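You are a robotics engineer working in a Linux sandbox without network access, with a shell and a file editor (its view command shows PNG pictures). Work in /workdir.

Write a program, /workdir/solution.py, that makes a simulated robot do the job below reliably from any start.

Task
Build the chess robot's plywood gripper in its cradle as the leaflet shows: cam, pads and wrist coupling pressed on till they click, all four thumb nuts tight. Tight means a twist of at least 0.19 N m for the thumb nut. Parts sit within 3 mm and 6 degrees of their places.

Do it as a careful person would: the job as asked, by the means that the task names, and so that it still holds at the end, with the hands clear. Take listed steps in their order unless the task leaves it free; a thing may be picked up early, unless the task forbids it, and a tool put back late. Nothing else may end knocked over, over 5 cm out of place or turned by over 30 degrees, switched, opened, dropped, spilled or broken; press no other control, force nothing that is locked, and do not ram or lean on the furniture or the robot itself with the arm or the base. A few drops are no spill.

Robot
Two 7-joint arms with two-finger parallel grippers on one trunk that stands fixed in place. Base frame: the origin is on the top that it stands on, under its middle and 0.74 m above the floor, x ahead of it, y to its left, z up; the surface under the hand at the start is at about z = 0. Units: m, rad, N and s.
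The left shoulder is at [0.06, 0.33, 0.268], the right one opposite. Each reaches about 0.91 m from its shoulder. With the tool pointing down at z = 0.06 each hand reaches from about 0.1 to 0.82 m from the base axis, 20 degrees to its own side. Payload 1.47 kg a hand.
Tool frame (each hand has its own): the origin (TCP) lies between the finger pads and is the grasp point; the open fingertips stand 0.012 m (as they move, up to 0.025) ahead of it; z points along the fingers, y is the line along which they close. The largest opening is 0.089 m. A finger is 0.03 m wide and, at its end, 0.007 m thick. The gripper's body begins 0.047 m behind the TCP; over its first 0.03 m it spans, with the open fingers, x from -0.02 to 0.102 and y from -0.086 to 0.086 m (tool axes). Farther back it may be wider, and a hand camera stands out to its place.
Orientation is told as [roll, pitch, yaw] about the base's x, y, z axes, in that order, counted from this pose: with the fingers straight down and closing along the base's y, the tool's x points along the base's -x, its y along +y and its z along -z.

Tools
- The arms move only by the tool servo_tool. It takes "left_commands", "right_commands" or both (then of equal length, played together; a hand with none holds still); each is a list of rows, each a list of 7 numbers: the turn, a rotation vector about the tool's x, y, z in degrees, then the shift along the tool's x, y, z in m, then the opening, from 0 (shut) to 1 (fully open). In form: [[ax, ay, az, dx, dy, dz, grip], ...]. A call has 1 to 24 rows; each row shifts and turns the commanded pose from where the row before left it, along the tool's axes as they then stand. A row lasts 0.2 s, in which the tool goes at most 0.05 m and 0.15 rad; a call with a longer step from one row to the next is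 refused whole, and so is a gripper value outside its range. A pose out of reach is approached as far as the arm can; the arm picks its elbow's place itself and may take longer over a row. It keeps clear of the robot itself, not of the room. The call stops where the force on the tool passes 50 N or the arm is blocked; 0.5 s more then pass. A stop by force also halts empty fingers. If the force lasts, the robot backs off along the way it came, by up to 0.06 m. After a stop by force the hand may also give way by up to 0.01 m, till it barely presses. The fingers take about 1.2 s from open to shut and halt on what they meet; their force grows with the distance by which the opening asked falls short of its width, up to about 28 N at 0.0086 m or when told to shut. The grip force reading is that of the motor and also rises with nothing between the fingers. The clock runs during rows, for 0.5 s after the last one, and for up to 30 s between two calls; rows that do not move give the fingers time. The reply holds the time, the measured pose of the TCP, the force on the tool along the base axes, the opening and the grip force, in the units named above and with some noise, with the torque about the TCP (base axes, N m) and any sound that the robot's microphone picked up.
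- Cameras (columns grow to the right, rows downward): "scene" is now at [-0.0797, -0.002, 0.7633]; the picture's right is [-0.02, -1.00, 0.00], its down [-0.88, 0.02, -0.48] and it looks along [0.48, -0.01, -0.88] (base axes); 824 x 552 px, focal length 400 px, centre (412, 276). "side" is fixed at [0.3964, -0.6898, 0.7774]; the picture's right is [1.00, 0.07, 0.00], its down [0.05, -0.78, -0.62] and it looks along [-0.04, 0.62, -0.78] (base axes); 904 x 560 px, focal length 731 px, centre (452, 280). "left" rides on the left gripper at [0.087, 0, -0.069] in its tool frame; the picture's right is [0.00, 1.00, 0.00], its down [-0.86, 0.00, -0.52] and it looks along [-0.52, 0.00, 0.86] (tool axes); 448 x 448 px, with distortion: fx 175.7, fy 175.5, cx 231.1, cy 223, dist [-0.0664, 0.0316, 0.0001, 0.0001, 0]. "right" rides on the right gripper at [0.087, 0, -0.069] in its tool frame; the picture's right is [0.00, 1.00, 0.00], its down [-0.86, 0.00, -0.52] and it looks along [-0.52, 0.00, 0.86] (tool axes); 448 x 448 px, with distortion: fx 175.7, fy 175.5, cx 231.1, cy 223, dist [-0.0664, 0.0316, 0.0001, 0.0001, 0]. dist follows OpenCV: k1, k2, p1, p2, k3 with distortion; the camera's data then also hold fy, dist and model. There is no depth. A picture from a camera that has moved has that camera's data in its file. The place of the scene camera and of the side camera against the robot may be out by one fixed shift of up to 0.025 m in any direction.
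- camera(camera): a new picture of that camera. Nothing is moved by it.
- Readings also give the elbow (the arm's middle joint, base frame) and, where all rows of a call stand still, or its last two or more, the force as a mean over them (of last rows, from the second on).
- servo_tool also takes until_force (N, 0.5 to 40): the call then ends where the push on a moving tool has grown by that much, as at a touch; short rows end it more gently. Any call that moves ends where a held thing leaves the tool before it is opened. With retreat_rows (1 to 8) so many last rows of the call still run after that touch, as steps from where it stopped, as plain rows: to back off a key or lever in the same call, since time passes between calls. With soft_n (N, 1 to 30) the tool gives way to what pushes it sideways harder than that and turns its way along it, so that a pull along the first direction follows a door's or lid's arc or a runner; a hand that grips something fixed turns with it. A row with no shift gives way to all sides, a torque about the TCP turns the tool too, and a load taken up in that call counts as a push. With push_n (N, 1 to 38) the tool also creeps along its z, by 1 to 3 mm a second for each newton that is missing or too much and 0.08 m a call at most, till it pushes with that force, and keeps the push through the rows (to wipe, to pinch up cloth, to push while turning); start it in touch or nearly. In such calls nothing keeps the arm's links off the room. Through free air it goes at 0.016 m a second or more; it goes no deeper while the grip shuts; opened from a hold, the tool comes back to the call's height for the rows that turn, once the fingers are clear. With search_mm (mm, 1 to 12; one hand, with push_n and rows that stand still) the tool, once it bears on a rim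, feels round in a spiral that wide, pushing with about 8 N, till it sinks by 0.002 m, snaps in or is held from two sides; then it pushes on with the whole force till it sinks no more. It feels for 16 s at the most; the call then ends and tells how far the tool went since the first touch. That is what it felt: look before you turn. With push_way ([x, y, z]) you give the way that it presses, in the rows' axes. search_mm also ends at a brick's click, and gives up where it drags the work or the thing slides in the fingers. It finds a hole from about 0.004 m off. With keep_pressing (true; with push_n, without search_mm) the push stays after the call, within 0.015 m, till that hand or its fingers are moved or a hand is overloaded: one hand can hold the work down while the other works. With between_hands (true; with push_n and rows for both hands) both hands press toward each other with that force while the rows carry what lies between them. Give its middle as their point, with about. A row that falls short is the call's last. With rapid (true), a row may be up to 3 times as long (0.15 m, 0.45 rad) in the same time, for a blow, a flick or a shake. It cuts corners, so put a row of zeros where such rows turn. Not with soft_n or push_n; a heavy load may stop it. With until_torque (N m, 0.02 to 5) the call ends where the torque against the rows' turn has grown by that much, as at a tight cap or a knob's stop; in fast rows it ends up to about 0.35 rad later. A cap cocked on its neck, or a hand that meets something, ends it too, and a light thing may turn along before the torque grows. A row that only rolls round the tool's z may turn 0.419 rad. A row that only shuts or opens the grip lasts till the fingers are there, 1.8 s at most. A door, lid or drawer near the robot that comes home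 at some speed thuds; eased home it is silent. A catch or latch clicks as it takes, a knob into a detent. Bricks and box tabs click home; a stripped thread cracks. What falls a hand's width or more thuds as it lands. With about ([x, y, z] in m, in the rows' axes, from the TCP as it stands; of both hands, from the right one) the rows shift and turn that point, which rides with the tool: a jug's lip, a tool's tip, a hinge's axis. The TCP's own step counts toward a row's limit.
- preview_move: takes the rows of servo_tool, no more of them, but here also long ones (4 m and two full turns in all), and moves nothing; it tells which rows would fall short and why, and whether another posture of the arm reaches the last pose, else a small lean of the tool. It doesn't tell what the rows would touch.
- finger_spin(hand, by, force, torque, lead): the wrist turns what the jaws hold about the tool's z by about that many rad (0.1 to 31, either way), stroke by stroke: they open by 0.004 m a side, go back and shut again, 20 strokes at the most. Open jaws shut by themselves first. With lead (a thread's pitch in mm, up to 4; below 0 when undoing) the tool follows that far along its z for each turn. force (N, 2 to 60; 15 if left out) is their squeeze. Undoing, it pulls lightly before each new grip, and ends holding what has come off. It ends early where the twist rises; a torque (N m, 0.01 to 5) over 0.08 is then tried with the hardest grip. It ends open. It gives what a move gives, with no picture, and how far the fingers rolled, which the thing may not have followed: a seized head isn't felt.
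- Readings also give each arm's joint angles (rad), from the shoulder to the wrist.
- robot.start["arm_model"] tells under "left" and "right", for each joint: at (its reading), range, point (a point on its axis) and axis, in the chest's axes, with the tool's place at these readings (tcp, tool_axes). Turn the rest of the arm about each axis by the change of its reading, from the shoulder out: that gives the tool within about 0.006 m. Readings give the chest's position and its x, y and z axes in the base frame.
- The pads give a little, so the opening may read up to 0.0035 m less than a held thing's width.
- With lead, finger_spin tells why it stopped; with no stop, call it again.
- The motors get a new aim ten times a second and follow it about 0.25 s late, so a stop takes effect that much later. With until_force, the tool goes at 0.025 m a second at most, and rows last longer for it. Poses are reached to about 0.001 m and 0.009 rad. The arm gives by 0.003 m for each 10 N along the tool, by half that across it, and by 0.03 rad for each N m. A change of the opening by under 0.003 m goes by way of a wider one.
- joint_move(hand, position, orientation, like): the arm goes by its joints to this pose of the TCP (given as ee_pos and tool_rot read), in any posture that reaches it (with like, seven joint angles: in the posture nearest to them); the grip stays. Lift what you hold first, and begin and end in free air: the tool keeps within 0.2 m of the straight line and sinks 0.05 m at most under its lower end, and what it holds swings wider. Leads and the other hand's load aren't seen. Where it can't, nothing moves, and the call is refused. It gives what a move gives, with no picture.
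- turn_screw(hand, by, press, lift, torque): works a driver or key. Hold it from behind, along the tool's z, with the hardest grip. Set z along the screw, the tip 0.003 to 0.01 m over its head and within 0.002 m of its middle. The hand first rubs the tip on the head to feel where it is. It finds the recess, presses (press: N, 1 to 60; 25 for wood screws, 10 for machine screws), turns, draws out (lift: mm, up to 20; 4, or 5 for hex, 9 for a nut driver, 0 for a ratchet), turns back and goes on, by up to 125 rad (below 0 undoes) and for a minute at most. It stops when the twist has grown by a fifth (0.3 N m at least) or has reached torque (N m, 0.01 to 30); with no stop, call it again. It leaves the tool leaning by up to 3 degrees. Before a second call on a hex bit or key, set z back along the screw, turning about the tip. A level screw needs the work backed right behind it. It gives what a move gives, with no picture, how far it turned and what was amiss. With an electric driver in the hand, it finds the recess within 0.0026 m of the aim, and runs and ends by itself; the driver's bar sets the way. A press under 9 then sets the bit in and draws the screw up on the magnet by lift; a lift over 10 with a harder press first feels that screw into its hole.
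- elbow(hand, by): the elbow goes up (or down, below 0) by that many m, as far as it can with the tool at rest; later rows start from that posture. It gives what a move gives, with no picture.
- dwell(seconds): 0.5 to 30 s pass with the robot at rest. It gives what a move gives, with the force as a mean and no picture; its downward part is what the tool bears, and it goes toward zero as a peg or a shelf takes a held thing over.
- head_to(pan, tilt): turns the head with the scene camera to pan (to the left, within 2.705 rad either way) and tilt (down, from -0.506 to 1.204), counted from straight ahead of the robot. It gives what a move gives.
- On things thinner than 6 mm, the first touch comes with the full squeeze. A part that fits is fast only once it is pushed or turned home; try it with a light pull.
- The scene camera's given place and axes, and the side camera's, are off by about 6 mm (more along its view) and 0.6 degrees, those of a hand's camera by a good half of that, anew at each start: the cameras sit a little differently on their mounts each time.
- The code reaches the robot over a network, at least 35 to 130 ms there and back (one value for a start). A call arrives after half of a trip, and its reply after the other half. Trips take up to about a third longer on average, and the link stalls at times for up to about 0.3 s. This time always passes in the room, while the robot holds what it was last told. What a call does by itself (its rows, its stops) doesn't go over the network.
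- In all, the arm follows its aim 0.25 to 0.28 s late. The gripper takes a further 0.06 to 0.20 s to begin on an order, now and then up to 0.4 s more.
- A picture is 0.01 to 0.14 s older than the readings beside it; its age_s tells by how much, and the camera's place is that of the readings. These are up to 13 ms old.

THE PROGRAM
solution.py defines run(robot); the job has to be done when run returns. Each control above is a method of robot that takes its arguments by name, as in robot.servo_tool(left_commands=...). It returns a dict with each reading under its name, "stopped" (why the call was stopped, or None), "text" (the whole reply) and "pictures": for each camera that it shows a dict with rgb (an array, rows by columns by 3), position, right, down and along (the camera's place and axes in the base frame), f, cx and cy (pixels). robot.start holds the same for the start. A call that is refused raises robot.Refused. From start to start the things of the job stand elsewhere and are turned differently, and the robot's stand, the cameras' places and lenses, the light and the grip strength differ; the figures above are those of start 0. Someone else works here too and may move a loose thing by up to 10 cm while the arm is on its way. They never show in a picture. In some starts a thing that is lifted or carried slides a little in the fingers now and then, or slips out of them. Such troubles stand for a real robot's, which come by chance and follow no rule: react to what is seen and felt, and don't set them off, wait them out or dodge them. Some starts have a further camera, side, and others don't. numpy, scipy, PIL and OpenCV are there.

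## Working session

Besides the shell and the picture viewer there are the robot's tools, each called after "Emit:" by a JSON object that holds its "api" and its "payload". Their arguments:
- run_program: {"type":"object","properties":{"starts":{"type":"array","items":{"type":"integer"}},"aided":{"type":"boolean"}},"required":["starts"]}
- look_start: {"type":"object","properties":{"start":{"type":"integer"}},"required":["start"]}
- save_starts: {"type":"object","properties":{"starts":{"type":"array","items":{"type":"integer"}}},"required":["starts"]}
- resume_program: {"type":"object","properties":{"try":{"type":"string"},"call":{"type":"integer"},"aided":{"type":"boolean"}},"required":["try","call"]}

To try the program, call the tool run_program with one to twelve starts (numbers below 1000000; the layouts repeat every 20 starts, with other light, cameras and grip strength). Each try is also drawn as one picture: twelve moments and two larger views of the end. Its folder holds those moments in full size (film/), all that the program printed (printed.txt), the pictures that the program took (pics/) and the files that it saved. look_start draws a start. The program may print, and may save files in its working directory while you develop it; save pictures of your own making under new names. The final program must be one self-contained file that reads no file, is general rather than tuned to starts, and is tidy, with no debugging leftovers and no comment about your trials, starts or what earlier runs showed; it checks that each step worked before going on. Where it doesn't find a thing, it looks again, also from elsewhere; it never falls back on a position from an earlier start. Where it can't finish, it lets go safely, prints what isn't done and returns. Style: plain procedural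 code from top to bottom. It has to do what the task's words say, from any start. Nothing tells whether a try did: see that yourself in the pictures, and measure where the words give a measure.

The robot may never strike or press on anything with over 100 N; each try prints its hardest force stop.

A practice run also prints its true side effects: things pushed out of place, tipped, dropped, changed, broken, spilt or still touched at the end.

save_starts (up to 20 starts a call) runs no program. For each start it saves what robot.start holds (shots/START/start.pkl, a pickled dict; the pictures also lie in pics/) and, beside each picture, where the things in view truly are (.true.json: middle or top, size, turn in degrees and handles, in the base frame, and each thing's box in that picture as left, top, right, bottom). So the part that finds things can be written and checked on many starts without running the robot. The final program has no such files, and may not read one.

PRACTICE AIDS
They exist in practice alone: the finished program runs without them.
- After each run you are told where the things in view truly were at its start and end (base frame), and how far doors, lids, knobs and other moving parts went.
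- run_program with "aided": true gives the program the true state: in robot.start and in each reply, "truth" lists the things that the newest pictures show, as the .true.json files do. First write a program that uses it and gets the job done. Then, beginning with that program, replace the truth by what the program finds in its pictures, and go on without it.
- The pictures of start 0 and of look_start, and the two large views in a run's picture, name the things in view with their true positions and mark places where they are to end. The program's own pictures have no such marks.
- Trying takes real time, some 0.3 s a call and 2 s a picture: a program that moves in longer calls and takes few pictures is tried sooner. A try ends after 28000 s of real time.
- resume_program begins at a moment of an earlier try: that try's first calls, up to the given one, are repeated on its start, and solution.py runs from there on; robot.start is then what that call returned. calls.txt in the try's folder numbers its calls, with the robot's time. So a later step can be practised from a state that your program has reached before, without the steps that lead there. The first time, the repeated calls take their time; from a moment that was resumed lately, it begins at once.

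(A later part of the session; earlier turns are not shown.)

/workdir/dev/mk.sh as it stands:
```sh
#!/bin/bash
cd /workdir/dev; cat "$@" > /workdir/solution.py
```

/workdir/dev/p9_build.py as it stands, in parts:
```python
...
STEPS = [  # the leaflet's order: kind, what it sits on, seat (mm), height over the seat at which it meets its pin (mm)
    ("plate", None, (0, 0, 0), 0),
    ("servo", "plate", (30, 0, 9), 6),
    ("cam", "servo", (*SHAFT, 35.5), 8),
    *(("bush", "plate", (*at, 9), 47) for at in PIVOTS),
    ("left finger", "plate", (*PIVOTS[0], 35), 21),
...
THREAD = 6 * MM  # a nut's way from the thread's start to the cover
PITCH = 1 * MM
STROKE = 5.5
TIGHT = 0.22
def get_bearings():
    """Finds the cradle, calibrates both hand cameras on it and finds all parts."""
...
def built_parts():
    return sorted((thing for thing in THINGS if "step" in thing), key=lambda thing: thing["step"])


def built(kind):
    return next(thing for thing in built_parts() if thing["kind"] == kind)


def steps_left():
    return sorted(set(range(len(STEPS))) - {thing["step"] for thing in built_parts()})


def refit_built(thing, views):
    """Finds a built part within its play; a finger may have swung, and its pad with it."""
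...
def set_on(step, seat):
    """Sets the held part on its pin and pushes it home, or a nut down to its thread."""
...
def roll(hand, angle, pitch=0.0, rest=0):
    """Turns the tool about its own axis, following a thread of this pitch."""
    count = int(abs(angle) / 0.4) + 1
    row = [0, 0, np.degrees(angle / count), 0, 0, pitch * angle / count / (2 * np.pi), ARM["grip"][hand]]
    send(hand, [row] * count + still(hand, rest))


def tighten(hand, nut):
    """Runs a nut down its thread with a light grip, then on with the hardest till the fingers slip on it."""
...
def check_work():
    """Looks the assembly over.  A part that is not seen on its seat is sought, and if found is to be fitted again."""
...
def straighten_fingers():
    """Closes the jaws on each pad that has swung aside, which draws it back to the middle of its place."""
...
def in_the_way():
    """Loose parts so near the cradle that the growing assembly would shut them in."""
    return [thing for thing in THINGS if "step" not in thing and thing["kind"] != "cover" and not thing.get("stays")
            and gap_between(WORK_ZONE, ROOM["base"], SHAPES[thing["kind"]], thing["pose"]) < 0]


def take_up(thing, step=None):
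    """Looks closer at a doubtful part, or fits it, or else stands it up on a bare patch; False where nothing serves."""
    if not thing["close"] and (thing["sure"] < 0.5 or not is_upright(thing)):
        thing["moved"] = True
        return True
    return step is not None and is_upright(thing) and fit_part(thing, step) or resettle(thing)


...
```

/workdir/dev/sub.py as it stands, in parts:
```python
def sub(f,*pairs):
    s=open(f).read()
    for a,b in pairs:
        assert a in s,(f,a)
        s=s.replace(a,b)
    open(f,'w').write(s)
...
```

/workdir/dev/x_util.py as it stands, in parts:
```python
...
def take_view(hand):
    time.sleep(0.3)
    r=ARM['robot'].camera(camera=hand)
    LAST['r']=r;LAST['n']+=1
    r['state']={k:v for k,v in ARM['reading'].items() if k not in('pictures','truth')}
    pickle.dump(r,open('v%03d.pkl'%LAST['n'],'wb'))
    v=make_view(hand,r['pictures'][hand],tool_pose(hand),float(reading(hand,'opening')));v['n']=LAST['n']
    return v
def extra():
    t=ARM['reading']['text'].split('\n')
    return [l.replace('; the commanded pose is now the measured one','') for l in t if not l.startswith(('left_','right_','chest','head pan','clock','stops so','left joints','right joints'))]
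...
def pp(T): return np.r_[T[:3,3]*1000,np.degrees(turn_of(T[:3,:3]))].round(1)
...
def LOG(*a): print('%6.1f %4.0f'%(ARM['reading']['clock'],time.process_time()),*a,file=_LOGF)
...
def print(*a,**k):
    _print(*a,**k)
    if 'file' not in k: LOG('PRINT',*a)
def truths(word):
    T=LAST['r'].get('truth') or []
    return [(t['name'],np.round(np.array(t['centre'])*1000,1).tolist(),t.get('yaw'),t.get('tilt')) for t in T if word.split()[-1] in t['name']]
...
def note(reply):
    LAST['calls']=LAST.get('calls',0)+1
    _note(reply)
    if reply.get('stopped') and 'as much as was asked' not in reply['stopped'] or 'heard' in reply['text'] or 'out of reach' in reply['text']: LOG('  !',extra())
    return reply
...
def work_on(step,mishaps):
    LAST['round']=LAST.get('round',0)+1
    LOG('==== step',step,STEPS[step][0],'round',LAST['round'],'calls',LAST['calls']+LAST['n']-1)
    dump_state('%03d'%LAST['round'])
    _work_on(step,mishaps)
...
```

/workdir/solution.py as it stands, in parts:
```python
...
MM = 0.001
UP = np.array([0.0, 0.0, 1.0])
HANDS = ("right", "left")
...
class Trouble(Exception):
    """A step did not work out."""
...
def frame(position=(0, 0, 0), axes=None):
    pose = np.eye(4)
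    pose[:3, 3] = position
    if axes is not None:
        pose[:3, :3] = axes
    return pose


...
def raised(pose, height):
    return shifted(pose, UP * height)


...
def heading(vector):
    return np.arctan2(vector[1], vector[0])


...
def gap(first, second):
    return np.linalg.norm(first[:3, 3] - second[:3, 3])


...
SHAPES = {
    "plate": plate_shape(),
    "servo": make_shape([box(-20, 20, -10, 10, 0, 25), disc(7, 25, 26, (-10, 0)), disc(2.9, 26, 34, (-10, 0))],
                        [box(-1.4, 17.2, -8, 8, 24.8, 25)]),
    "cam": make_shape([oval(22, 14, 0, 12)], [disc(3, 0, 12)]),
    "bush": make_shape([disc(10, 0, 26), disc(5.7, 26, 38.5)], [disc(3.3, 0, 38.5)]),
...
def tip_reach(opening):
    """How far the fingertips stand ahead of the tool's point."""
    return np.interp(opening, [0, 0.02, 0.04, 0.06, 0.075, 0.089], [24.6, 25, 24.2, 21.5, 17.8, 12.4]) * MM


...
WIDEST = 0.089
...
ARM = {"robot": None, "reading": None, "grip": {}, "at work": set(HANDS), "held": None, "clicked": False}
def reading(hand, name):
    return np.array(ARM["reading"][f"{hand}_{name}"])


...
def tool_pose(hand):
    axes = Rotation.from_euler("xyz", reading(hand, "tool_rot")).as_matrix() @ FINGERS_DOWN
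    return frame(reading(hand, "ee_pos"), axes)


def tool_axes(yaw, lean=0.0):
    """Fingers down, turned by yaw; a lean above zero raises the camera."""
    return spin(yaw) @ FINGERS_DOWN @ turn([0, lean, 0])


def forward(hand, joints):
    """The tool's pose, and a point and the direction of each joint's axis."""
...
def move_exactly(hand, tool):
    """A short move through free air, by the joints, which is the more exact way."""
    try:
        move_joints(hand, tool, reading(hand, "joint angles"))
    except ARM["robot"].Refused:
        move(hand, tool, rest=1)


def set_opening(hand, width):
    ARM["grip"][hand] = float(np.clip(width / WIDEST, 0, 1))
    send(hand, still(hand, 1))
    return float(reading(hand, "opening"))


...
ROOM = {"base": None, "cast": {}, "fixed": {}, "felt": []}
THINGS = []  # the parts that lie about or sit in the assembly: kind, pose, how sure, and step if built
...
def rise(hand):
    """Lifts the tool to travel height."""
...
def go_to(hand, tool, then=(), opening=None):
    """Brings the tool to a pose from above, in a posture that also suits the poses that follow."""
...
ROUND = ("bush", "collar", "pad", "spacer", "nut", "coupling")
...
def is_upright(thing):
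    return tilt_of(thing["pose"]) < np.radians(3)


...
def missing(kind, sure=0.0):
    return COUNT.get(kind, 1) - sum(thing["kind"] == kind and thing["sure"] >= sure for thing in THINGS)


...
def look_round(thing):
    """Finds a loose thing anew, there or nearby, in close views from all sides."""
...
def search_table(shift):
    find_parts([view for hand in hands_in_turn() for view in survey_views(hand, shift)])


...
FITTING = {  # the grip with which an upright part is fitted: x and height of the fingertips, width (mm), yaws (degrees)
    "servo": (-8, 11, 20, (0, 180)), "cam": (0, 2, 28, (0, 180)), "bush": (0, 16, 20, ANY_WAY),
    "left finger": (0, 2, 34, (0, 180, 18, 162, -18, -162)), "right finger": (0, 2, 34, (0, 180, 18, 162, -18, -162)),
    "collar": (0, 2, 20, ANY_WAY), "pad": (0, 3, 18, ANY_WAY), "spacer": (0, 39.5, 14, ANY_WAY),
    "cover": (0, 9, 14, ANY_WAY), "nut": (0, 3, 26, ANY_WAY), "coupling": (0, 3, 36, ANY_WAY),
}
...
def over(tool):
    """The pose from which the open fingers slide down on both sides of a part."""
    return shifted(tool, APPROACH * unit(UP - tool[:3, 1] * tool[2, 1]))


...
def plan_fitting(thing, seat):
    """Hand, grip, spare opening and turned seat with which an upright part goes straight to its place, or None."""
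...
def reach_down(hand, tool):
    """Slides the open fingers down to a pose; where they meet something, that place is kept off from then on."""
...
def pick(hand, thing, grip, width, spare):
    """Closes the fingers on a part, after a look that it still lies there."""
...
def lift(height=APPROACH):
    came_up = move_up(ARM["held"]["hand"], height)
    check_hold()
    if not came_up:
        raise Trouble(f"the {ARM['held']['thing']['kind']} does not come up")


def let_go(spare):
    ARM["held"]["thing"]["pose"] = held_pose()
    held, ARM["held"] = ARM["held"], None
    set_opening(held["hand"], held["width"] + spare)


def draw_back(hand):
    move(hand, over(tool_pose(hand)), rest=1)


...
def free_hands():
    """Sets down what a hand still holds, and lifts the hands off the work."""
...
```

```bash
cd /workdir/dev; cat p9_build.py; cat x_util.py; cat lg.sh
```

```text
# ---------------------------------------------------------------- the assembly

STEPS = [  # the leaflet's order: kind, what it sits on, seat (mm), height over the seat at which it meets its pin (mm)
    ("plate", None, (0, 0, 0), 0),
    ("servo", "plate", (30, 0, 9), 6),
    ("cam", "servo", (*SHAFT, 35.5), 8),
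    *(("bush", "plate", (*at, 9), 47) for at in PIVOTS),
    ("left finger", "plate", (*PIVOTS[0], 35), 21),
    ("right finger", "plate", (*PIVOTS[1], 35), 21),
    *(("collar", "plate", (*at, 47.5), 8.5) for at in PIVOTS),
    ("pad", "left finger", (*np.add(PIVOTS[0], FINGER_TIP), 47), 11),
    ("pad", "right finger", (*np.add(PIVOTS[1], FINGER_TIP), 47), 11),
    *(("spacer", "plate", (*at, 9), 69.5) for at in STUDS),
    ("cover", "plate", (0, 0, 58), 20),
    *(("nut", "plate", (*at, 70), 8.5) for at in STUDS),
    ("coupling", "cover", (0, 0, 65), 16),
]
SEATED = np.array([0.6 * MM, 0.6 * MM, 0.1 * MM, 1e-5, 1e-5, 0.01])  # how freely a fit may shift and turn a built part
SWINGS = [frame(axes=spin(angle)) for angle in np.radians(range(-8, 9, 2))]
THREAD = 6 * MM  # a nut's way from the thread's start to the cover
PITCH = 1 * MM
STROKE = 5.5
TIGHT = 0.22


def get_bearings():
    """Finds the cradle, calibrates both hand cameras on it and finds all parts."""
    place_room(find_mat())
    place_leaflet(ROOM["base"] @ frame([0.11, 0, -MAT_TOP]))
    views = []
    for hand in HANDS:
        close, wide = calibration_views(hand), survey_views(hand)
        place_room(calibrate(close + wide[:6:5], ROOM["base"]))
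        learn_colours(hand, wide)
        views += close + wide
    sort_colours(views)
    place_leaflet(find_leaflet(views))
    find_parts(views)


def built_parts():
    return sorted((thing for thing in THINGS if "step" in thing), key=lambda thing: thing["step"])


def built(kind):
    return next(thing for thing in built_parts() if thing["kind"] == kind)


def steps_left():
    return sorted(set(range(len(STEPS))) - {thing["step"] for thing in built_parts()})


def refit_built(thing, views):
    """Finds a built part within its play; a finger may have swung, and its pad with it."""
    offsets = SWINGS if "finger" in thing["kind"] else [frame()]
    if thing["kind"] == "pad":
        offsets = [frame([0, y * MM, 0]) for y in range(-12, 13, 3)]
    if len(offsets) > 1:
        thing["pose"] = thing["seat"]
    return refit(thing, views, SEATED, offsets)


def seat_as_seen(step, seat, view):
    """The seat as the part that carries it stands now."""
    carrier = built(STEPS[step][1])
    refit_built(carrier, [view])
    return carrier["pose"] @ inverse(carrier["seat"]) @ seat


def look_at_hold():
    """Finds the held part between the fingers, in which it may have slid."""
    check_hold()
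    held, view = ARM["held"], take_view(ARM["held"]["hand"])
    thing = held["thing"]
    thing["pose"] = camera_pose(view) @ inverse(held["camera"]) @ held["in tool"]
    firm = refit(thing, [view], [0.6 * MM, 0.6 * MM, 0.1 * MM, 1e-3, 1e-3, 0.02 if "finger" in thing["kind"] else 0.005])
    pose, to_tool = thing["pose"], inverse(view["tool"]) @ thing["pose"]
    slides = [inverse(to_tool) @ frame([x * MM, 0, z * MM], turn([0, pitch, 0])) @ to_tool
              for x, z, pitch in ((0, 0, 0), (4, 0, 0), (-4, 0, 0), (0, 4, 0), (0, 0, 0.15), (0, 0, -0.15))]
    if refit(thing, [view], [2 * MM, 2 * MM, 2 * MM, 0.05, 0.05, 0.05], slides) < firm + 0.15:
        thing["pose"] = pose
    held.update({"in tool": inverse(view["tool"]) @ thing["pose"], "camera": inverse(view["tool"]) @ camera_pose(view)})
    return view


def push(force, **options):
    """Presses the held part straight down."""
    hand = ARM["held"]["hand"]
    send(hand, still(hand, 3), push_n=force, push_way=(-tool_pose(hand)[2, :3]).tolist(), **options)
    check_hold()


def height_over(seat):
    return held_pose()[2, 3] - seat[2, 3]


def twist_off(finger):
    """Draws a pad that has not clicked off its pin, turning it to and fro so that the finger stays down."""
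    hand = ARM["held"]["hand"]
    grip, axis = ARM["grip"][hand], ARM["held"]["in tool"][:3, 3].tolist()
    for _ in range(4):
        let_in = tool_pose(hand)
        set_opening(hand, ARM["held"]["width"] + 6 * MM)
        move_exactly(hand, let_in)
        set_opening(hand, 0)
        for _ in range(2):
            send(hand, [[0, 0, 7 * way, 0, 0, -0.4 * MM, grip] for way in [1, 1, -1, -1, -1, -1, 1, 1] * 2], about=axis)
        view = look_at_hold()
        lying = refit_built(finger, [view])
        hanging = refit(dict(finger, kind=finger["kind"]), [view], FREE, [raised(frame(), height * MM) for height in (8, 12)])
        LOG("twisted off", lying, hanging, truths("pad"), truths("finger"))
        if lying > 0.45:
            return
        move(hand, raised(let_in, -2 * MM), until_force=4)


def set_on(step, seat):
    """Sets the held part on its pin and pushes it home, or a nut down to its thread."""
    held = ARM["held"]
    hand, kind, rim = held["hand"], held["thing"]["kind"], STEPS[step][3] * MM
    go_to(hand, raised(seat, rim + 7 * MM) @ inverse(held["in tool"]), [seat @ inverse(held["in tool"])])
    built("plate")["moved"] = True
    for width in (3, 3, 5):
        view = look_at_hold()
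        goal, to_tool = seat_as_seen(step, seat, view), inverse(held["in tool"])
        if tilt_of(goal @ to_tool @ frame(axes=FINGERS_DOWN)) > 0.1:
            raise Trouble(f"the {kind} has turned in the fingers")
        move_exactly(hand, raised(goal, rim + 3 * MM) @ to_tool)
        LOG("centred", pp(inverse(goal) @ held_pose()))
        ARM["clicked"] = False
        move(hand, raised(goal, -4 * MM) @ to_tool, until_force=4)
        check_hold()
        LOG("touched", pp(inverse(goal) @ held_pose()), extra())
        if height_over(goal) > 2.5 * MM and not ARM["clicked"]:
            push(9, search_mm=width)
            LOG("searched", pp(inverse(goal) @ held_pose()))
        for force in (10, 15, 20) if kind in CLICKING else ():
            if not ARM["clicked"] and -3 * MM < height_over(goal) < rim - 3 * MM:
                push(force)
                LOG("pressed", pp(inverse(goal) @ held_pose()))
        is_down = abs(height_over(goal)) < 2.5 * MM
        if ARM["clicked"] if kind in CLICKING else is_down:
            return
        if is_down and gap_xy(seat_as_seen(step, seat, look_at_hold()), held_pose()) < 3.5 * MM:
            if kind == "pad":
                twist_off(built(STEPS[step][1]))
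            held["in tool"] = turned_over(kind, held["in tool"])
            raise Trouble(f"the {kind} does not click this way up")
        lift(rim + 7 * MM - height_over(goal))
    raise Trouble(f"the {kind} does not go on")


def roll(hand, angle, pitch=0.0, rest=0):
    """Turns the tool about its own axis, following a thread of this pitch."""
    count = int(abs(angle) / 0.4) + 1
    row = [0, 0, np.degrees(angle / count), 0, 0, pitch * angle / count / (2 * np.pi), ARM["grip"][hand]]
    send(hand, [row] * count + still(hand, rest))


def tighten(hand, nut):
    """Runs a nut down its thread with a light grip, then on with the hardest till the fingers slip on it."""
    width = FITTING["nut"][2] * MM
    over_stud = nut["pose"][:3, 3] * [1, 1, 0] + UP * (nut["seat"][2, 3] + 5.5 * MM + tip_reach(width))
    way = -np.sign(forward(hand, reading(hand, "joint angles"))[2][6, 2])
    tight = 0
    for stroke in range(22):
        roll(hand, -STROKE / 2 - way * reading(hand, "joint angles")[6])
        LOG("rolled back", ((tool_pose(hand)[:3, 3] - over_stud) / MM).round(1), reading(hand, "joint angles")[6])
        move_exactly(hand, frame(over_stud, tool_axes(heading(tool_pose(hand)[:3, 1]) - np.pi / 2)))
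        running = (stroke + 1) * STROKE / (2 * np.pi) * PITCH < THREAD
        set_opening(hand, width - 3.5 * MM if running else 0)
        LOG("gripped", reading(hand, "opening"), reading(hand, "contact_force"), reading(hand, "moment"))
        roll(hand, STROKE, PITCH, rest=4)
        tight = tight + 1 if not running and reading(hand, "moment")[2] > TIGHT else 0
        LOG("stroke", stroke, reading(hand, "contact_force"), reading(hand, "moment"), ((tool_pose(hand)[:3, 3] - over_stud) / MM).round(1), extra())
        set_opening(hand, width + 9 * MM)
        if tight == 2:
            return
    raise Trouble("a nut does not get tight")


def fit_part(thing, step):
    """Carries an upright part to its seat and fits it; False where the hand cannot do that from where it lies."""
    kind = thing["kind"]
    seat = ROOM["base"] @ frame(np.multiply(STEPS[step][2], MM))
    plan = plan_fitting(thing, seat)
    if plan is None:
        return False
    hand, grip, spare, turned = plan
    LOG("fit", kind, hand, "part", pp(thing["pose"]), "tool", pp(thing["pose"] @ grip), "seat tool", pp(turned @ grip), spare)
    pick(hand, thing, grip, FITTING[kind][2] * MM, spare)
    lift()
    set_on(step, turned)
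    let_go(9 * MM if kind == "nut" else 7 * MM)
    thing.update(step=step, seat=seat if kind in ROUND else turned, sure=1.0, moved=False)
    if kind == "nut":
        thing["seat"] = raised(seat, -THREAD)
        tighten(hand, thing)
    thing["pose"] = thing["seat"]
    draw_back(hand)
    built("plate")["moved"] = refit_built(thing, [take_view(hand)]) < 0.35
    ROOM["felt"].clear()
    LOG("truth", truths(kind), truths("finger") + truths("pad") if step > 5 else "")
    return True


def check_work():
    """Looks the assembly over.  A part that is not seen on its seat is sought, and if found is to be fitted again."""
    plate = built("plate")
    views = views_round(middle_of(plate), 0.21)
    for thing in built_parts():
        score, blockers = refit_built(thing, views), blockers_near(middle_of(thing), thing)
        in_view = sum(len(visible_edges(SHAPES[thing["kind"]], thing["pose"], view, blockers)) for view in views)
        LOG("checked", thing["kind"], round(score, 2), in_view)
        if score < 0.3 and in_view > 100 and thing is not plate:
            thing.update(pose=thing["seat"], sure=0.3)
    find_parts(views, middle_of(plate))
    if any(thing["sure"] < 1 for thing in built_parts()):
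        search_table(0.0)
    for thing in built_parts():
        thing.update(sure=1.0, moved=False)


def straighten_fingers():
    """Closes the jaws on each pad that has swung aside, which draws it back to the middle of its place."""
    pads, (_, tip, width, _) = [thing for thing in built_parts() if thing["kind"] == "pad"], FITTING["pad"]
    hand, plate = hands_in_turn()[0], built("plate")
    for _ in range(3):
        views = views_from(hand, [viewpoint(apply(plate["pose"], [-0.09, 0, 0.05]), 0.17, 0, 0, 170)])
        for thing in (plate, *pads):
            refit_built(thing, views)
        places = [plate["pose"] @ inverse(plate["seat"]) @ pad["seat"] for pad in pads]
        crooked = [place for pad, place in zip(pads, places) if abs((inverse(place) @ pad["pose"])[1, 3]) > 1.2 * MM]
        LOG("pads", [pp(inverse(place) @ pad["pose"])[:2] for pad, place in zip(pads, places)], truths("pad"))
        if not crooked:
            return
        for place in crooked:
            tool = place @ frame([0, 0, tip * MM + tip_reach(width * MM)], tool_axes(0))
            go_to(hand, raised(tool, 0.016), [tool], (width + 19) * MM)
            reach_down(hand, tool)
            move_exactly(hand, tool)
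            set_opening(hand, (width - 3) * MM)
            set_opening(hand, (width + 8) * MM)
            draw_back(hand)
    raise Trouble("the fingers do not stay straight")


def in_the_way():
    """Loose parts so near the cradle that the growing assembly would shut them in."""
    return [thing for thing in THINGS if "step" not in thing and thing["kind"] != "cover" and not thing.get("stays")
            and gap_between(WORK_ZONE, ROOM["base"], SHAPES[thing["kind"]], thing["pose"]) < 0]


def take_up(thing, step=None):
    """Looks closer at a doubtful part, or fits it, or else stands it up on a bare patch; False where nothing serves."""
    if not thing["close"] and (thing["sure"] < 0.5 or not is_upright(thing)):
        thing["moved"] = True
        return True
    return step is not None and is_upright(thing) and fit_part(thing, step) or resettle(thing)


def work_on(step, mishaps):
    """Does the next thing that a step of the leaflet needs."""
    free_hands()
    kind = STEPS[step][0]
    moved = [thing for thing in THINGS if thing.get("moved") and "step" not in thing]
    loose = [thing for thing in THINGS if thing["kind"] == kind and "step" not in thing]
    if moved:
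        look_round(moved[0])
    elif built("plate").get("moved"):
        check_work()
    elif not loose:
        search_table(0.02 * (-1) ** mishaps)
        if missing(kind) > 0:
            raise Trouble(f"no {kind} is to be found")
    elif in_the_way():
        thing = min(in_the_way(), key=lambda thing: SHAPES[thing["kind"]]["radius"])
        thing["stays"] = not take_up(thing, step if thing["kind"] == kind else None)
    else:
        thing = max(loose, key=lambda thing: thing["sure"] + is_upright(thing))
        if not take_up(thing, step):
            ROOM["felt"].clear()
            others = [other for other in THINGS if other is not thing and "step" not in other]
            for other in sorted(others, key=lambda other: gap(other["pose"], thing["pose"]))[:1]:
                if gap(other["pose"], thing["pose"]) < 0.12:
                    take_up(other)
            raise Trouble(f"no grip on the {kind} has room")


def assemble():
    """Works through the leaflet, trying anew after each mishap."""
    rounds, mishaps = np.zeros((2, len(STEPS)), int)
    while steps_left():
        step = steps_left()[0]
        rounds[step] += 1
        if rounds[step] > 60 or mishaps[step] > 8:
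            raise Trouble(f"the {STEPS[step][0]} could not be fitted")
        try:
            work_on(step, mishaps[step])
            if step not in steps_left() and step in (10, 20):
                straighten_fingers()
        except Trouble as trouble:
            mishaps[step] += 1
            print(f"Trying again, as {trouble}.")
    check_work()


def run(robot):
    ARM["robot"] = robot
    note(robot.start)
    for hand in HANDS:
        ARM["grip"][hand] = min(1.0, float(reading(hand, "opening")) / (WIDEST - MM))
    try:
        get_bearings()
        assemble()
    except (Trouble, robot.Refused) as trouble:
        print(f"Stopped, as {trouble}.  Not done: {', '.join(STEPS[step][0] for step in steps_left())}.")
    free_hands()
    for hand in ARM["at work"]:
        rise(hand)
import pickle
np.set_printoptions(precision=4,suppress=True,linewidth=200)
LAST={'n':0}
def begin(robot):
    if 'arm_model' not in robot.start: print('no arm model');robot.start['arm_model']=pickle.load(open('/workdir/shots/0/start.pkl','rb'))['arm_model']
    ARM['robot']=robot;note(robot.start)
    for h in HANDS: ARM['grip'][h]=float(np.clip(reading(h,'opening')/0.0885,0,1))
def take_view(hand):
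    time.sleep(0.3)
    r=ARM['robot'].camera(camera=hand)
    LAST['r']=r;LAST['n']+=1
    r['state']={k:v for k,v in ARM['reading'].items() if k not in('pictures','truth')}
    pickle.dump(r,open('v%03d.pkl'%LAST['n'],'wb'))
    v=make_view(hand,r['pictures'][hand],tool_pose(hand),float(reading(hand,'opening')));v['n']=LAST['n']
    return v
def extra():
    t=ARM['reading']['text'].split('\n')
    return [l.replace('; the commanded pose is now the measured one','') for l in t if not l.startswith(('left_','right_','chest','head pan','clock','stops so','left joints','right joints'))]
def st(h,tag=''):
    print(tag,'t',ARM['reading']['clock'],'F',reading(h,'contact_force'),'M',reading(h,'moment'),'op',reading(h,'opening'),'gf',reading(h,'grip_force'),extra())
def pp(T): return np.r_[T[:3,3]*1000,np.degrees(turn_of(T[:3,:3]))].round(1)
_joint_line=joint_line
def joint_line(hand,goal,target):
    try: _joint_line(hand,goal,target)
    except ARM['robot'].Refused as e: print('REFUSED',hand,goal,e);raise
    d=np.abs(reading(hand,'joint angles')-goal).max()
    if d>0.2: print('LIKE MISSED',hand,goal,reading(hand,'joint angles'))
_LOGF=open('log.txt','a',buffering=1)
def LOG(*a): print('%6.1f %4.0f'%(ARM['reading']['clock'],time.process_time()),*a,file=_LOGF)
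def DEBUG(*a): pass
_print=print
def print(*a,**k):
    _print(*a,**k)
    if 'file' not in k: LOG('PRINT',*a)
def truths(word):
    T=LAST['r'].get('truth') or []
    return [(t['name'],np.round(np.array(t['centre'])*1000,1).tolist(),t.get('yaw'),t.get('tilt')) for t in T if word.split()[-1] in t['name']]
_note=note
def note(reply):
    LAST['calls']=LAST.get('calls',0)+1
    _note(reply)
    if reply.get('stopped') and 'as much as was asked' not in reply['stopped'] or 'heard' in reply['text'] or 'out of reach' in reply['text']: LOG('  !',extra())
    return reply
def dump_state(tag):
    pickle.dump(dict(THINGS=THINGS,ROOM={k:v for k,v in ROOM.items()},MOUNT=MOUNT,ARM={k:v for k,v in ARM.items() if k not in('robot','reading')},start=ARM['robot'].start if 'arm_model' in ARM['robot'].start else None,n=LAST['n']),open('state_%s.pk'%tag,'wb'))
_work_on=work_on
def work_on(step,mishaps):
    LAST['round']=LAST.get('round',0)+1
    LOG('==== step',step,STEPS[step][0],'round',LAST['round'],'calls',LAST['calls']+LAST['n']-1)
    dump_state('%03d'%LAST['round'])
    _work_on(step,mishaps)
_run=run
def run(robot):
    try: _run(robot)
    except BaseException:
        import traceback;LOG(traceback.format_exc());raise
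    LOG('END')
#!/bin/bash
# lg.sh dir from_time to_time
awk -v a=${2:-0} -v b=${3:-99999} '$1>=a && $1<=b' /workdir/runs/$1/log.txt | grep -v " found \| push " | sed -e 's/\["stopped in row . (.* hand): the force on the tool changed by as much.*$/[touch]/' -e "s/'the .* tool went since the first touch: /went /" -e "s/'stopped in row . (.* hand): it sank and bears again, or is held from two sides'/sank/" -e 's/  */ /g' -e 's/\[ /[/g' -e 's/-0\. /0 /g' -e 's/ 0\. / 0 /g' | cut -c1-${4:-170}
```

```bash
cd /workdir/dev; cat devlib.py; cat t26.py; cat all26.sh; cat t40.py
```

```text
import pickle,glob,os,sys
for f in sorted(glob.glob('/workdir/dev/p[0-9]*.py')): exec(compile(open(f).read(),f,'exec'))
np.set_printoptions(precision=4,suppress=True,linewidth=200)
R0=np.diag([-1.,1,-1])
def loadview(f):
    r=pickle.load(open(f,'rb'));(h,p),=r['pictures'].items();s=r['state']
    v=make_view(h,p,frame(s[h+'_ee_pos'],Rotation.from_euler('xyz',s[h+'_tool_rot']).as_matrix()@R0),s[h+'_opening']);v['raw']=p['rgb'];v['truth']=r.get('truth');v['name']=os.path.basename(f)[:-4];return v
def overlay(view,items,centre=None,half=60,scale=4,gamma=0.7,blockers=()):
    c=project(view,np.array(centre if centre is not None else items[0][1][:3,3]))
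    n=int(2*half*scale);A=np.array([[-scale,0,n/2+scale*c[0]],[0,-scale,n/2+scale*c[1]]],float)
    a=cv2.warpAffine(view.get('raw',view['rgb']),A,(n,n),flags=cv2.INTER_CUBIC)[:,:,::-1]
    a=np.ascontiguousarray((255*(np.clip(a,0,255)/255)**gamma).astype(np.uint8))
    for shape,pose in items:
        i=visible_edges(shape,pose,view,blockers)
        for u in project(view,apply(pose,shape['point'][i]))@A[:,:2].T+A[:,2]:
            if np.abs(u).max()<1e4: cv2.circle(a,(int(round(u[0])),int(round(u[1]))),1 if scale>2.5 else 0,(255,0,255),-1)
    return a
def sheet(ims,cols,path='/tmp/m.png'):
    ims=list(ims)
    while len(ims)%cols: ims.append(ims[0]*0)
    cv2.imwrite(path,np.vstack([np.hstack(ims[i:i+cols]) for i in range(0,len(ims),cols)]))
def fit_params(build,par,groups,spread,reaches=(4,3,3,2,2,1.5,1.5,1.5,1.5),calibrate=False,psd=2.0):
    """groups: list of [pose, views]; fits named params + poses."""
    names=list(par);x=np.array([par[n] for n in names],float)+1e-3*np.sin(np.arange(len(names))+1);x0=x.copy();n=len(x);G=len(groups)
    sp=np.r_[[psd]*n,np.tile(spread,G),[5e-3 if calibrate else 1e-9]*3,[0.01 if calibrate else 1e-9]*3];ch=np.zeros(len(sp))
    for reach in reaches:
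        sh=build(dict(zip(names,x)));D=[]
        for k in range(n):
            y=x.copy();y[k]+=1e-5;D.append((build(dict(zip(names,y)))['point']-sh['point'])/1e-5)
        D=np.array(D);J=[];O=[];W=[]
        for g,(pose,views) in enumerate(groups):
            for v in views:
                i=visible_edges(sh,pose,v)
                if not len(i): continue
                r,o,w=edge_equations(sh,pose,v,i,reach);j=np.zeros((len(i),len(sp)))
                j[:,:n]=np.sum((D[:,i]@pose[:3,:3].T)*r[:,:3],2).T;j[:,n+6*g:n+6*g+6]=r[:,:6];j[:,-6:]=r[:,6:]
                J.append(j);O.append(o);W.append(w)
        s=robust_step(np.vstack(J),np.concatenate(O),np.concatenate(W),reach,sp,ch);ch+=s;x+=s[:n]
        for g in range(G):
            d=s[n+6*g:n+6*g+6];p=groups[g][0];groups[g][0]=frame(p[:3,3]+d[:3],turn(d[3:])@p[:3,:3])
        MOUNT[groups[0][1][0]['hand']]+=s[-6:]
    par=dict(zip(names,x));sh=build(par)
    print({k:round(float(v),2) for k,v in par.items()})
    for pose,views in groups: print('  pose',pose[:3,3]*1000,np.degrees(turn_of(pose[:3,:3])),'agree',round(agreement(sh,pose,views),3))
    return sh,par
import json
def truth_of(s):
    th={}
    for c in ['scene','side','left','right']:
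        f=f'/workdir/shots/{s%20}/pics/000_{c}.true.json'
        if os.path.exists(f):
            for t in json.load(open(f))['things']: th[(t['name'],tuple(t['centre']))]=t
    return list(th.values())
def survey_dir(s): return [d for d in sorted(glob.glob(f'/workdir/runs/0[23]?_start{s}')) if os.path.exists(d+'/survey.pk')][-1]
STARTS=[20,21,22,23,24,25,6,27,28,29,30,31,32,33,34,35,37,18,39]
def load_survey(s):
    d=survey_dir(s);o=pickle.load(open(d+'/survey.pk','rb'));V=[];cal=d+'/cal2.pk';C={}
    if os.path.exists(cal): C=pickle.load(open(cal,'rb'))
    for h in HANDS:
        c,v=[[loadview(d+'/v%03d.pkl'%n) for n in ns] for ns in o[h][2:]]
        if h not in C:
            b=calibrate(c+[v[0],v[5]],o['rough']);C[h]=(b,MOUNT[h].copy());pickle.dump(C,open(cal,'wb'));print(s,h,b[:2,3],round(agreement(BASE,b,c),2))
        MOUNT[h][:]=C[h][1];place_room(C[h][0]);learn_colours(h,v);V+=c+v
    T={}
    for v in V:
        for t in v['truth'] or []: T[(t['name'],tuple(np.round(t['centre'],2)))]=t
    return V,list(T.values())
def pp(T): return np.r_[T[:3,3]*1000,np.degrees(turn_of(T[:3,:3]))].round(1)
def LOG(*a): print(*a)
def DEBUG(*a): pass
def load_state(d,tag):
    o=pickle.load(open(f'/workdir/runs/{d}/state_{tag}.pk','rb'));THINGS[:]=o['THINGS'];ROOM.update(o['ROOM']);ARM.update(o['ARM'])
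    for h in HANDS: MOUNT[h][:]=o['MOUNT'][h]
    class Rb: start=o['start']
    ARM['robot']=Rb;ARM['reading']=Rb.start;return o
def LV(d,n):
    v=loadview(f'/workdir/runs/{d}/v{n:03d}.pkl');v['n']=n;return v
PAL=np.array([(60,60,60),(0,128,255),(0,0,255),(0,255,255),(255,0,0),(100,170,200),(255,0,255),(255,255,255),(0,90,0)],np.uint8)
def colour_crop(v,p,half=45,scale=3.4):
    w=dict(v);w['raw']=PAL[v['colours']][...,::-1].copy();return overlay(w,[],centre=p,half=half,scale=scale,gamma=1)
from devlib import *
import devlib,sys,time
KIND={'motor':'servo','plate':'cover'}
LOG=[]
def DEBUG(seed,found,most): LOG.append((seed,found if seed is None else [dict(f[2],score=f[0]) for f in found],most))
devlib.DEBUG=DEBUG;devlib.LOG=lambda *a:None
def mid(t): return apply(t['pose'],SHAPES[t['kind']]['middle'])
def one(s,verbose=False):
    V,T=load_survey(s);t0=time.time();THINGS.clear();LOG.clear();sort_colours(V);place_leaflet(find_leaflet(V));B=ROOM['base'][:2,3]
    find_parts(V);dt=time.time()-t0
    pickle.dump((LOG,T),open(f'/workdir/dev/found/log{s}.pk','wb'))
    pickle.dump((THINGS,ROOM),open(f'/workdir/dev/found/{s}.pk','wb'))
    msg=[];used=[];err=[]
    for t in T:
        k=t['name'].split()[-1];k=KIND.get(k,k)
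        c=[x for x in THINGS if k in x['kind'] and np.linalg.norm(mid(x)-t['centre'])<.012]
        if not c: msg.append(f"MISSED {k} {t['centre']} tilt {t['tilt']}");continue
        x=c[0];used.append(id(x));tl=np.degrees(tilt_of(x['pose']));e=np.linalg.norm(mid(x)-t['centre'])*1000;tt=t['tilt']
        if k in('pad','collar','spacer'): tt=min(tt,180-tt);tl=min(tl,180-tl)
        dy=0
        if k in('servo','finger','cam') and tt<10: dy=np.degrees(wrap((heading(x['pose'][:3,0])-np.radians(t['yaw']+90))*(2 if k=='cam' else 1)))
        if e>(4.5 if k=='finger' else 2.5) or abs(tl-tt)>6 or abs(dy)>6: msg.append(f"off {k} {t['centre']} e {e:.1f} tilt {tl:.0f}/{tt} dy {dy:.0f} sure {x['sure']:.2f}")
    rest=[f"{x['kind'][:4]}{np.round(mid(x)[:2]*1000).astype(int)}t{np.degrees(tilt_of(x['pose'])):.0f}s{x['sure']:.2f}" for x in THINGS if id(x) not in used and (np.degrees(tilt_of(x['pose']))>3 or x['sure']<.55 or x['kind'] not in('nut','coupling'))]
    print(s,f'{dt:.0f}s seeds {len(LOG)}',{k:missing(k) for k in SHAPES if missing(k)},[f"{x['kind'][:4]}t{np.degrees(tilt_of(x['pose'])):.0f}:{x['sure']:.2f}" for x in THINGS if x['sure']<.55],'|',*rest,'| dropped',*[f"{f[0]['kind'][:4]}{f[0]['sure']:.2f}" for sd,f,m in LOG if sd is None],'|','; '.join(msg),flush=True)
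    return V,T
if __name__=='__main__':
    os.makedirs('found',exist_ok=True)
    for s in [int(a) for a in sys.argv[1:]] or STARTS: one(s)
export OMP_NUM_THREADS=1 OPENBLAS_NUM_THREADS=1
python t26.py 20 21 22 23 24 25 6 27 28 29 > /tmp/a.txt 2>&1 &  python t26.py 30 31 32 33 34 35 37 18 39 > /tmp/b.txt 2>&1; wait; cat /tmp/a.txt /tmp/b.txt
# offline planning of the whole build on the found poses
from devlib import *
import devlib,sys,time
devlib.LOG=lambda *a:None
class Rb: start=pickle.load(open('/workdir/shots/0/start.pkl','rb'))
ARM['robot']=Rb;ARM['reading']=Rb.start
def lean_of(T): return '%.0f/%.0f'%(np.degrees(np.arcsin(T[2,0])),np.degrees(np.arcsin(T[2,1])))
def one(s,verbose):
    th,R=pickle.load(open(f'found/{s}.pk','rb'));THINGS[:]=th;[t.update(pose=frame(t['pose'][:3,3],R['base'][:3,:3])) for t in th if t['kind'] in ROUND and tilt_of(t['pose'])<.01];ROOM.update(R);place_room(R['base']);ARM['at work']={'left'};out=[];t0=time.time()
    Z=[t for t in THINGS if gap_between(WORK_ZONE,ROOM['base'],SHAPES[t['kind']],t['pose'])<0]
    for t in Z:
        p=plan_resettling(t);out.append(f"ZONE {t['kind']} {pp(inverse(ROOM['base'])@t['pose'])} {bool(p)}")
        if p: t['pose']=p[5]@p[4]
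    for kind,seat,rim in STEPS:
        seat=ROOM['base']@frame(np.multiply(seat,MM))
        loose=[t for t in THINGS if t['kind']==kind and "step" not in t]
        if not loose: out.append(kind+' none');continue
        t=max(loose,key=lambda t:t['sure']+is_upright(t))
        for rnd in range(4):
            t1=time.time();p=plan_fitting(t,seat) if is_upright(t) else None
            if p:
                h,g,sp,pl=p;ARM['at work']={h}
                if verbose: print(kind,h,'spare',sp,'pick yaw %.0f seat yaw %.0f room %.1f hid %.2f'%(np.degrees(heading((t['pose']@g)[:3,1]))-90,np.degrees(heading((pl@g)[:3,1]))-90,1000*clearance(pl@g,(FITTING[kind][2]+6)*MM,t),hidden_share(t,pl,pl@g)),'%.1fs'%(time.time()-t1))
                elif sp<.009: out.append(f'{kind} spare {sp}')
                break
            p=plan_resettling(t)
            if not p: out.append(f'{kind} NO PLAN {pp(t["pose"])} {time.time()-t1:.0f}s');break
            h,g,w,sp,it,pl,drop=p;ARM['at work']={h};P=pl@it
            if not is_upright(t) or time.time()-t1>25: out.append(f"{kind} t{np.degrees(tilt_of(t['pose'])):.0f}>{np.degrees(tilt_of(P)):.0f} {h[0]} w{w*1000:.0f}+{sp*1000:.0f} lean {lean_of(t['pose']@g)}>{lean_of(pl)} mid{np.round(apply(it,SHAPES[kind]['middle'])*1000).astype(int)} drop{drop*1000:.1f} {time.time()-t1:.0f}s")
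            z=P[:3,2]*(1 if P[2,2]>0 or kind not in REVERSIBLE else -1)
            ax=aligning(z,UP)@P[:3,:3] if z[2]>.7 else P[:3,:3]
            if ax[2,2]<-.9: ax=ax@OVER
            m=apply(P,SHAPES[kind]['middle']);t['pose']=frame(resting(kind,ax,m-ax@SHAPES[kind]['middle']),ax)
        t.update(pose=pl if p and len(p)==4 else seat,step=1)
    print(s,'%.0fs'%(time.time()-t0),*out,sep='\n   ',flush=True)
if __name__=='__main__':
    for s in [int(a) for a in sys.argv[1:]] or STARTS: one(s,len(sys.argv)==2)
```

```bash
cd /workdir/dev; rm -f ../runs/02[345]_start*/cal2.pk; sed -i "s/def survey_dir(s): return \[d for d in sorted(glob.glob(f'\/workdir\/runs\/0\[23\]?_start{s}'))/def survey_dir(s): return [d for d in sorted(glob.glob(f'\/workdir\/runs\/02[345]_start{s}'))/" devlib.py
sed -i 's/for kind,seat,rim in STEPS:/for kind,_,seat,rim in STEPS[1:]:/; s/ROOM.update(R);place_room(R\[.base.\]);/ROOM.update(R);/; s/Z=\[t for t in THINGS if gap/Z=[t for t in THINGS if "step" not in t and gap/' t40.py
sed -i 's/t0=time.time();THINGS.clear();LOG.clear()/t0=time.time();LOG.clear()/; s/for x in THINGS if id(x) not in used and/for x in THINGS if "step" not in x and id(x) not in used and/' t26.py
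time bash all26.sh
```

```text
Still running in the background as job /tmp/bash_jobs.1000/4e4cc7242e51 (pid 2902).
```

```bash
cat /tmp/bash_jobs.1000/4e4cc7242e51/stdout | grep -v "^[0-9]* \(left\|right\) "; cat /tmp/bash_jobs.1000/4e4cc7242e51/stderr; grep "^[0-9]* \(left\|right\) " /tmp/a.txt /tmp/b.txt | awk '{print $NF}' | tr '\n' ' '
```

```text
20 55s seeds 23 {} ['spact90:0.51'] | | dropped | 
21 66s seeds 21 {} [] | | dropped | 
22 56s seeds 20 {} [] | nut[ 561 -365]t180s0.72 nut[ 416 -415]t36s0.67 | dropped | off spacer [0.343, -0.427, 0.024] e 1.3 tilt 37/56 dy 0 sure 0.61
23 55s seeds 22 {} [] | | dropped | off spacer [0.197, -0.406, 0.006] e 3.4 tilt 89/90 dy 0 sure 0.57
24 65s seeds 23 {} [] | coup[ 533 -312]t35s0.61 | dropped | 
25 57s seeds 24 {} ['spact90:0.50'] | nut[ 194 -268]t180s0.64 | dropped | 
6 54s seeds 20 {} [] | | dropped | 
27 78s seeds 22 {} [] | | dropped | 
28 66s seeds 26 {} [] | | dropped spac0.30 | 
29 37s seeds 20 {} [] | coup[ 211 -181]t35s0.64 | dropped | off spacer [0.27, -0.403, 0.02] e 3.1 tilt 90/90 dy 0 sure 0.68
30 53s seeds 20 {} [] | nut[ 211 -123]t37s0.70 | dropped | 
31 102s seeds 24 {} [] | | dropped spac0.31 | 
32 64s seeds 21 {} [] | | dropped | 
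33 43s seeds 20 {} [] | | dropped | 
34 44s seeds 23 {} [] | | dropped | 
35 45s seeds 20 {} [] | | dropped | 
37 58s seeds 20 {} [] | coup[ 208 -128]t31s0.66 | dropped | 
18 74s seeds 23 {} ['coupt35:0.55'] | nut[ 185 -162]t180s0.64 coup[ 531 -249]t35s0.55 | dropped | 
39 39s seeds 20 {} [] | coup[ 542 -320]t89s0.73 | dropped | 

real	10m25.498s
user	12m36.297s
sys	0m5.321s
0.66 0.7 0.77 0.73 0.77 0.75 0.74 0.75 0.73 0.77 0.69 0.67 0.7 0.75 0.74 0.74 0.68 0.73 0.71 0.75 0.74 0.68 0.72 0.66 0.76 0.78 0.77 0.75 0.72 0.76 0.69 0.68 0.74 0.78 0.68 0.75 0.74 0.76 
```

```bash
cd /workdir/dev; cat sub.py; python - <<'EOF'
from sub import *
f='p9_build.py'
sub(f,'''    return sorted(set(range(len(STEPS))) - {thing["step"] for thing in built_parts()})''',
'''    return sorted(set(range(len(STEPS))) - {thing["step"] for thing in built_parts() if not thing.get("slack")})''')
s=open(f).read()
a=s.index('def tighten(');b=s.index('def check_work(')
s=s[:a]+'''def tighten(nut):
    """Runs a nut down its thread with a light grip, then on with the hardest till the fingers slip on it."""
    width, tight = FITTING["nut"][2] * MM, 0
    over_stud = nut["pose"][:3, 3] * [1, 1, 0] + UP * (nut["seat"][2, 3] - 0.5 * MM + tip_reach(width))
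    hand, tool = nut["slack"], frame(over_stud, tool_pose(nut["slack"])[:3, :3])
    if gap(tool_pose(hand), tool) > 0.07:
        tool = frame(over_stud, tool_axes(0))
        go_to(hand, over(tool), [tool])
    set_opening(hand, width + 9 * MM)
    reach_down(hand, tool)
    way = -np.sign(forward(hand, reading(hand, "joint angles"))[2][6, 2])
    for stroke in range(16):
        roll(hand, -STROKE / 2 - way * reading(hand, "joint angles")[6])
        LOG("rolled back", ((tool_pose(hand)[:3, 3] - over_stud) / MM).round(1), reading(hand, "joint angles")[6])
        move_exactly(hand, frame(over_stud, tool_axes(heading(tool_pose(hand)[:3, 1]) - np.pi / 2)))
        running = nut["pose"][2, 3] - STROKE / (2 * np.pi) * PITCH > nut["seat"][2, 3] - THREAD
        set_opening(hand, width - 3.5 * MM if running else 0)
        LOG("gripped", reading(hand, "opening"), reading(hand, "contact_force"), reading(hand, "moment"))
        roll(hand, STROKE, PITCH, rest=4)
        nut["pose"] = raised(nut["pose"], -STROKE / (2 * np.pi) * PITCH if running else 0)
        tight = tight + 1 if not running and reading(hand, "moment")[2] > TIGHT else 0
        LOG("stroke", stroke, reading(hand, "contact_force"), reading(hand, "moment"), ((tool_pose(hand)[:3, 3] - over_stud) / MM).round(1), extra())
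        set_opening(hand, width + 9 * MM)
        if tight == 2:
            nut.update(slack=None, seat=raised(nut["seat"], -THREAD))
            return look_back(hand, nut)
    raise Trouble("a nut does not get tight")


def look_back(hand, thing):
    """Lifts the hand off a part that has been fitted; unless the part shows on its seat, the work is to be checked."""
    thing["pose"] = thing["seat"]
    draw_back(hand)
    built("plate")["moved"] = refit_built(thing, [take_view(hand)]) < 0.35
    LOG("truth", truths(thing["kind"]), truths("finger") + truths("pad") if thing["step"] > 5 else "")


def fit_part(thing, step):
    """Carries an upright part to its seat and fits it; False where the hand cannot do that from where it lies."""
    kind = thing["kind"]
    seat = ROOM["base"] @ frame(np.multiply(STEPS[step][2], MM))
    plan = plan_fitting(thing, seat)
    if plan is None:
        return False
    hand, grip, spare, turned = plan
    LOG("fit", kind, hand, "part", pp(thing["pose"]), "tool", pp(thing["pose"] @ grip), "seat tool", pp(turned @ grip), spare)
    pick(hand, thing, grip, FITTING[kind][2] * MM, spare)
    lift()
    set_on(step, turned)
    let_go(7 * MM)
    ROOM["felt"].clear()
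    thing.update(step=step, seat=seat if kind in ROUND else turned, sure=1.0, moved=False, slack=kind == "nut" and hand)
    look_back(hand, thing)
    if kind in ("pad", "coupling") and not any(STEPS[later][0] == kind for later in steps_left()):
        built("plate")["jostled"] = True
    return True


'''+s[b:]
a=s.index('def work_on(')
s=s[:a]+'''def work_on(step, mishaps):
    """Does the next thing that a step of the leaflet needs."""
    free_hands()
    kind, plate = STEPS[step][0], built("plate")
    moved = [thing for thing in THINGS if thing.get("moved") and "step" not in thing]
    loose = [thing for thing in THINGS if thing["kind"] == kind and "step" not in thing]
    slack = [thing for thing in THINGS if thing.get("slack")]
    if moved:
        look_round(moved[0])
    elif plate.get("moved"):
        check_work()
    elif plate.get("jostled"):
        straighten_fingers()
        plate.update(jostled=False, moved=not steps_left())
    elif slack:
        tighten(slack[0])
    elif not loose:
        search_table(0.02 * (-1) ** mishaps)
        if missing(kind) > 0:
            raise Trouble(f"no {kind} is to be found")
    elif in_the_way():
        thing = min(in_the_way(), key=lambda thing: SHAPES[thing["kind"]]["radius"])
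        thing["stays"] = not take_up(thing, step if thing["kind"] == kind else None)
    else:
        thing = max(loose, key=lambda thing: thing["sure"] + is_upright(thing))
        if not take_up(thing, step):
            ROOM["felt"].clear()
            others = [other for other in THINGS if other is not thing and "step" not in other]
            for other in sorted(others, key=lambda other: gap(other["pose"], thing["pose"]))[:1]:
                if gap(other["pose"], thing["pose"]) < 0.12:
                    take_up(other)
            raise Trouble(f"no grip on the {kind} has room")


def assemble():
    """Works through the leaflet, trying anew after each mishap."""
    rounds, mishaps = np.zeros((2, len(STEPS)), int)
    while steps_left() or built("plate").get("jostled") or built("plate").get("moved"):
        step = min(steps_left(), default=0)
        rounds[step] += 1
        if rounds[step] > 60 or mishaps[step] > 8:
            raise Trouble(f"the {STEPS[step][0]} could not be fitted" if step else "the pads are not straight")
        try:
            work_on(step, mishaps[step])
        except (Trouble, ARM["robot"].Refused) as trouble:
            mishaps[step] += 1
            print(f"Trying again, as {trouble}.")


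def withdraw():
    """Lets go of anything still held and lifts the hands clear."""
    try:
        free_hands()
        for hand in ARM["at work"]:
            rise(hand)
    except (Trouble, ARM["robot"].Refused) as trouble:
        print(f"The hands are not clear, as {trouble}.")


def run(robot):
    ARM["robot"] = robot
    note(robot.start)
    for hand in HANDS:
        ARM["grip"][hand] = min(1.0, float(reading(hand, "opening")) / (WIDEST - MM))
    try:
        get_bearings()
        assemble()
        print("The gripper is built.")
    except (Trouble, robot.Refused) as trouble:
        print(f"Stopped, as {trouble}.  Not done: {', '.join(STEPS[step][0] for step in steps_left())}.")
    withdraw()
'''
open(f,'w').write(s)
EOF
./mk.sh p[0-9]*.py x_util.py; python -m pyflakes ../solution.py 2>&1 | head; OMP_NUM_THREADS=1 timeout 500 python t40.py 20
```

```text
def sub(f,*pairs):
    s=open(f).read()
    for a,b in pairs:
        assert a in s,(f,a)
        s=s.replace(a,b)
    open(f,'w').write(s)
def cut(f,a,b,new):
    s=open(f).read();i=s.index(a);j=s.index(b,i) if b else len(s)
    open(f,'w').write(s[:i]+new+s[j:])
python3.13: No module named pyflakes
servo right spare 0.016 pick yaw 85 seat yaw -0 room 4.0 hid 0.06 0.5s
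cam right spare 0.016 pick yaw 10 seat yaw -0 room 6.2 hid 0.01 0.3s
bush right spare 0.016 pick yaw -0 seat yaw -15 room 4.3 hid 0.14 0.9s
bush right spare 0.016 pick yaw -0 seat yaw 15 room 4.3 hid 0.14 1.0s
left finger right spare 0.016 pick yaw -128 seat yaw -18 room 3.8 hid 0.07 0.4s
right finger right spare 0.016 pick yaw -84 seat yaw -0 room 3.0 hid 0.03 0.3s
collar left spare 0.016 pick yaw 15 seat yaw -0 room 4.2 hid 0.04 5.1s
collar left spare 0.016 pick yaw -0 seat yaw -0 room 4.2 hid 0.04 1.5s
pad left spare 0.016 pick yaw -0 seat yaw -15 room 5.1 hid 0.05 1.3s
pad left spare 0.016 pick yaw -75 seat yaw -15 room 5.1 hid 0.05 1.5s
spacer left spare 0.016 pick yaw -0 seat yaw -120 room 4.9 hid 0.17 1.2s
spacer left spare 0.016 pick yaw -0 seat yaw -240 room 4.9 hid 0.17 1.3s
spacer left spare 0.016 pick yaw -0 seat yaw -30 room 3.4 hid 0.17 1.6s
spacer left spare 0.016 pick yaw -0 seat yaw 30 room 3.4 hid 0.14 1.5s
cover left spare 0.016 pick yaw 31 seat yaw 30 room 12.4 hid 0.06 1.5s
nut left spare 0.016 pick yaw -0 seat yaw -30 room 11.2 hid 0.07 1.2s
nut left spare 0.016 pick yaw -0 seat yaw -30 room 11.2 hid 0.07 1.0s
nut right spare 0.016 pick yaw -15 seat yaw -30 room 11.2 hid 0.06 5.4s
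nut right spare 0.016 pick yaw 15 seat yaw -30 room 11.2 hid 0.06 1.1s
coupling left spare 0.016 pick yaw -0 seat yaw 30 room 6.4 hid 0.07 1.6s
20
   44s
   spacer t90>180 l w14+10 lean -16/-0>74/-0 mid[-1  0 24] drop0.0 2sTraceback (most recent call last):
  File "<stdin>", line 3, in <module>
  File "/workdir/dev/sub.py", line 3, in sub
    for a,b in pairs:
        ^^^
ValueError: too many values to unpack (expected 2)
```

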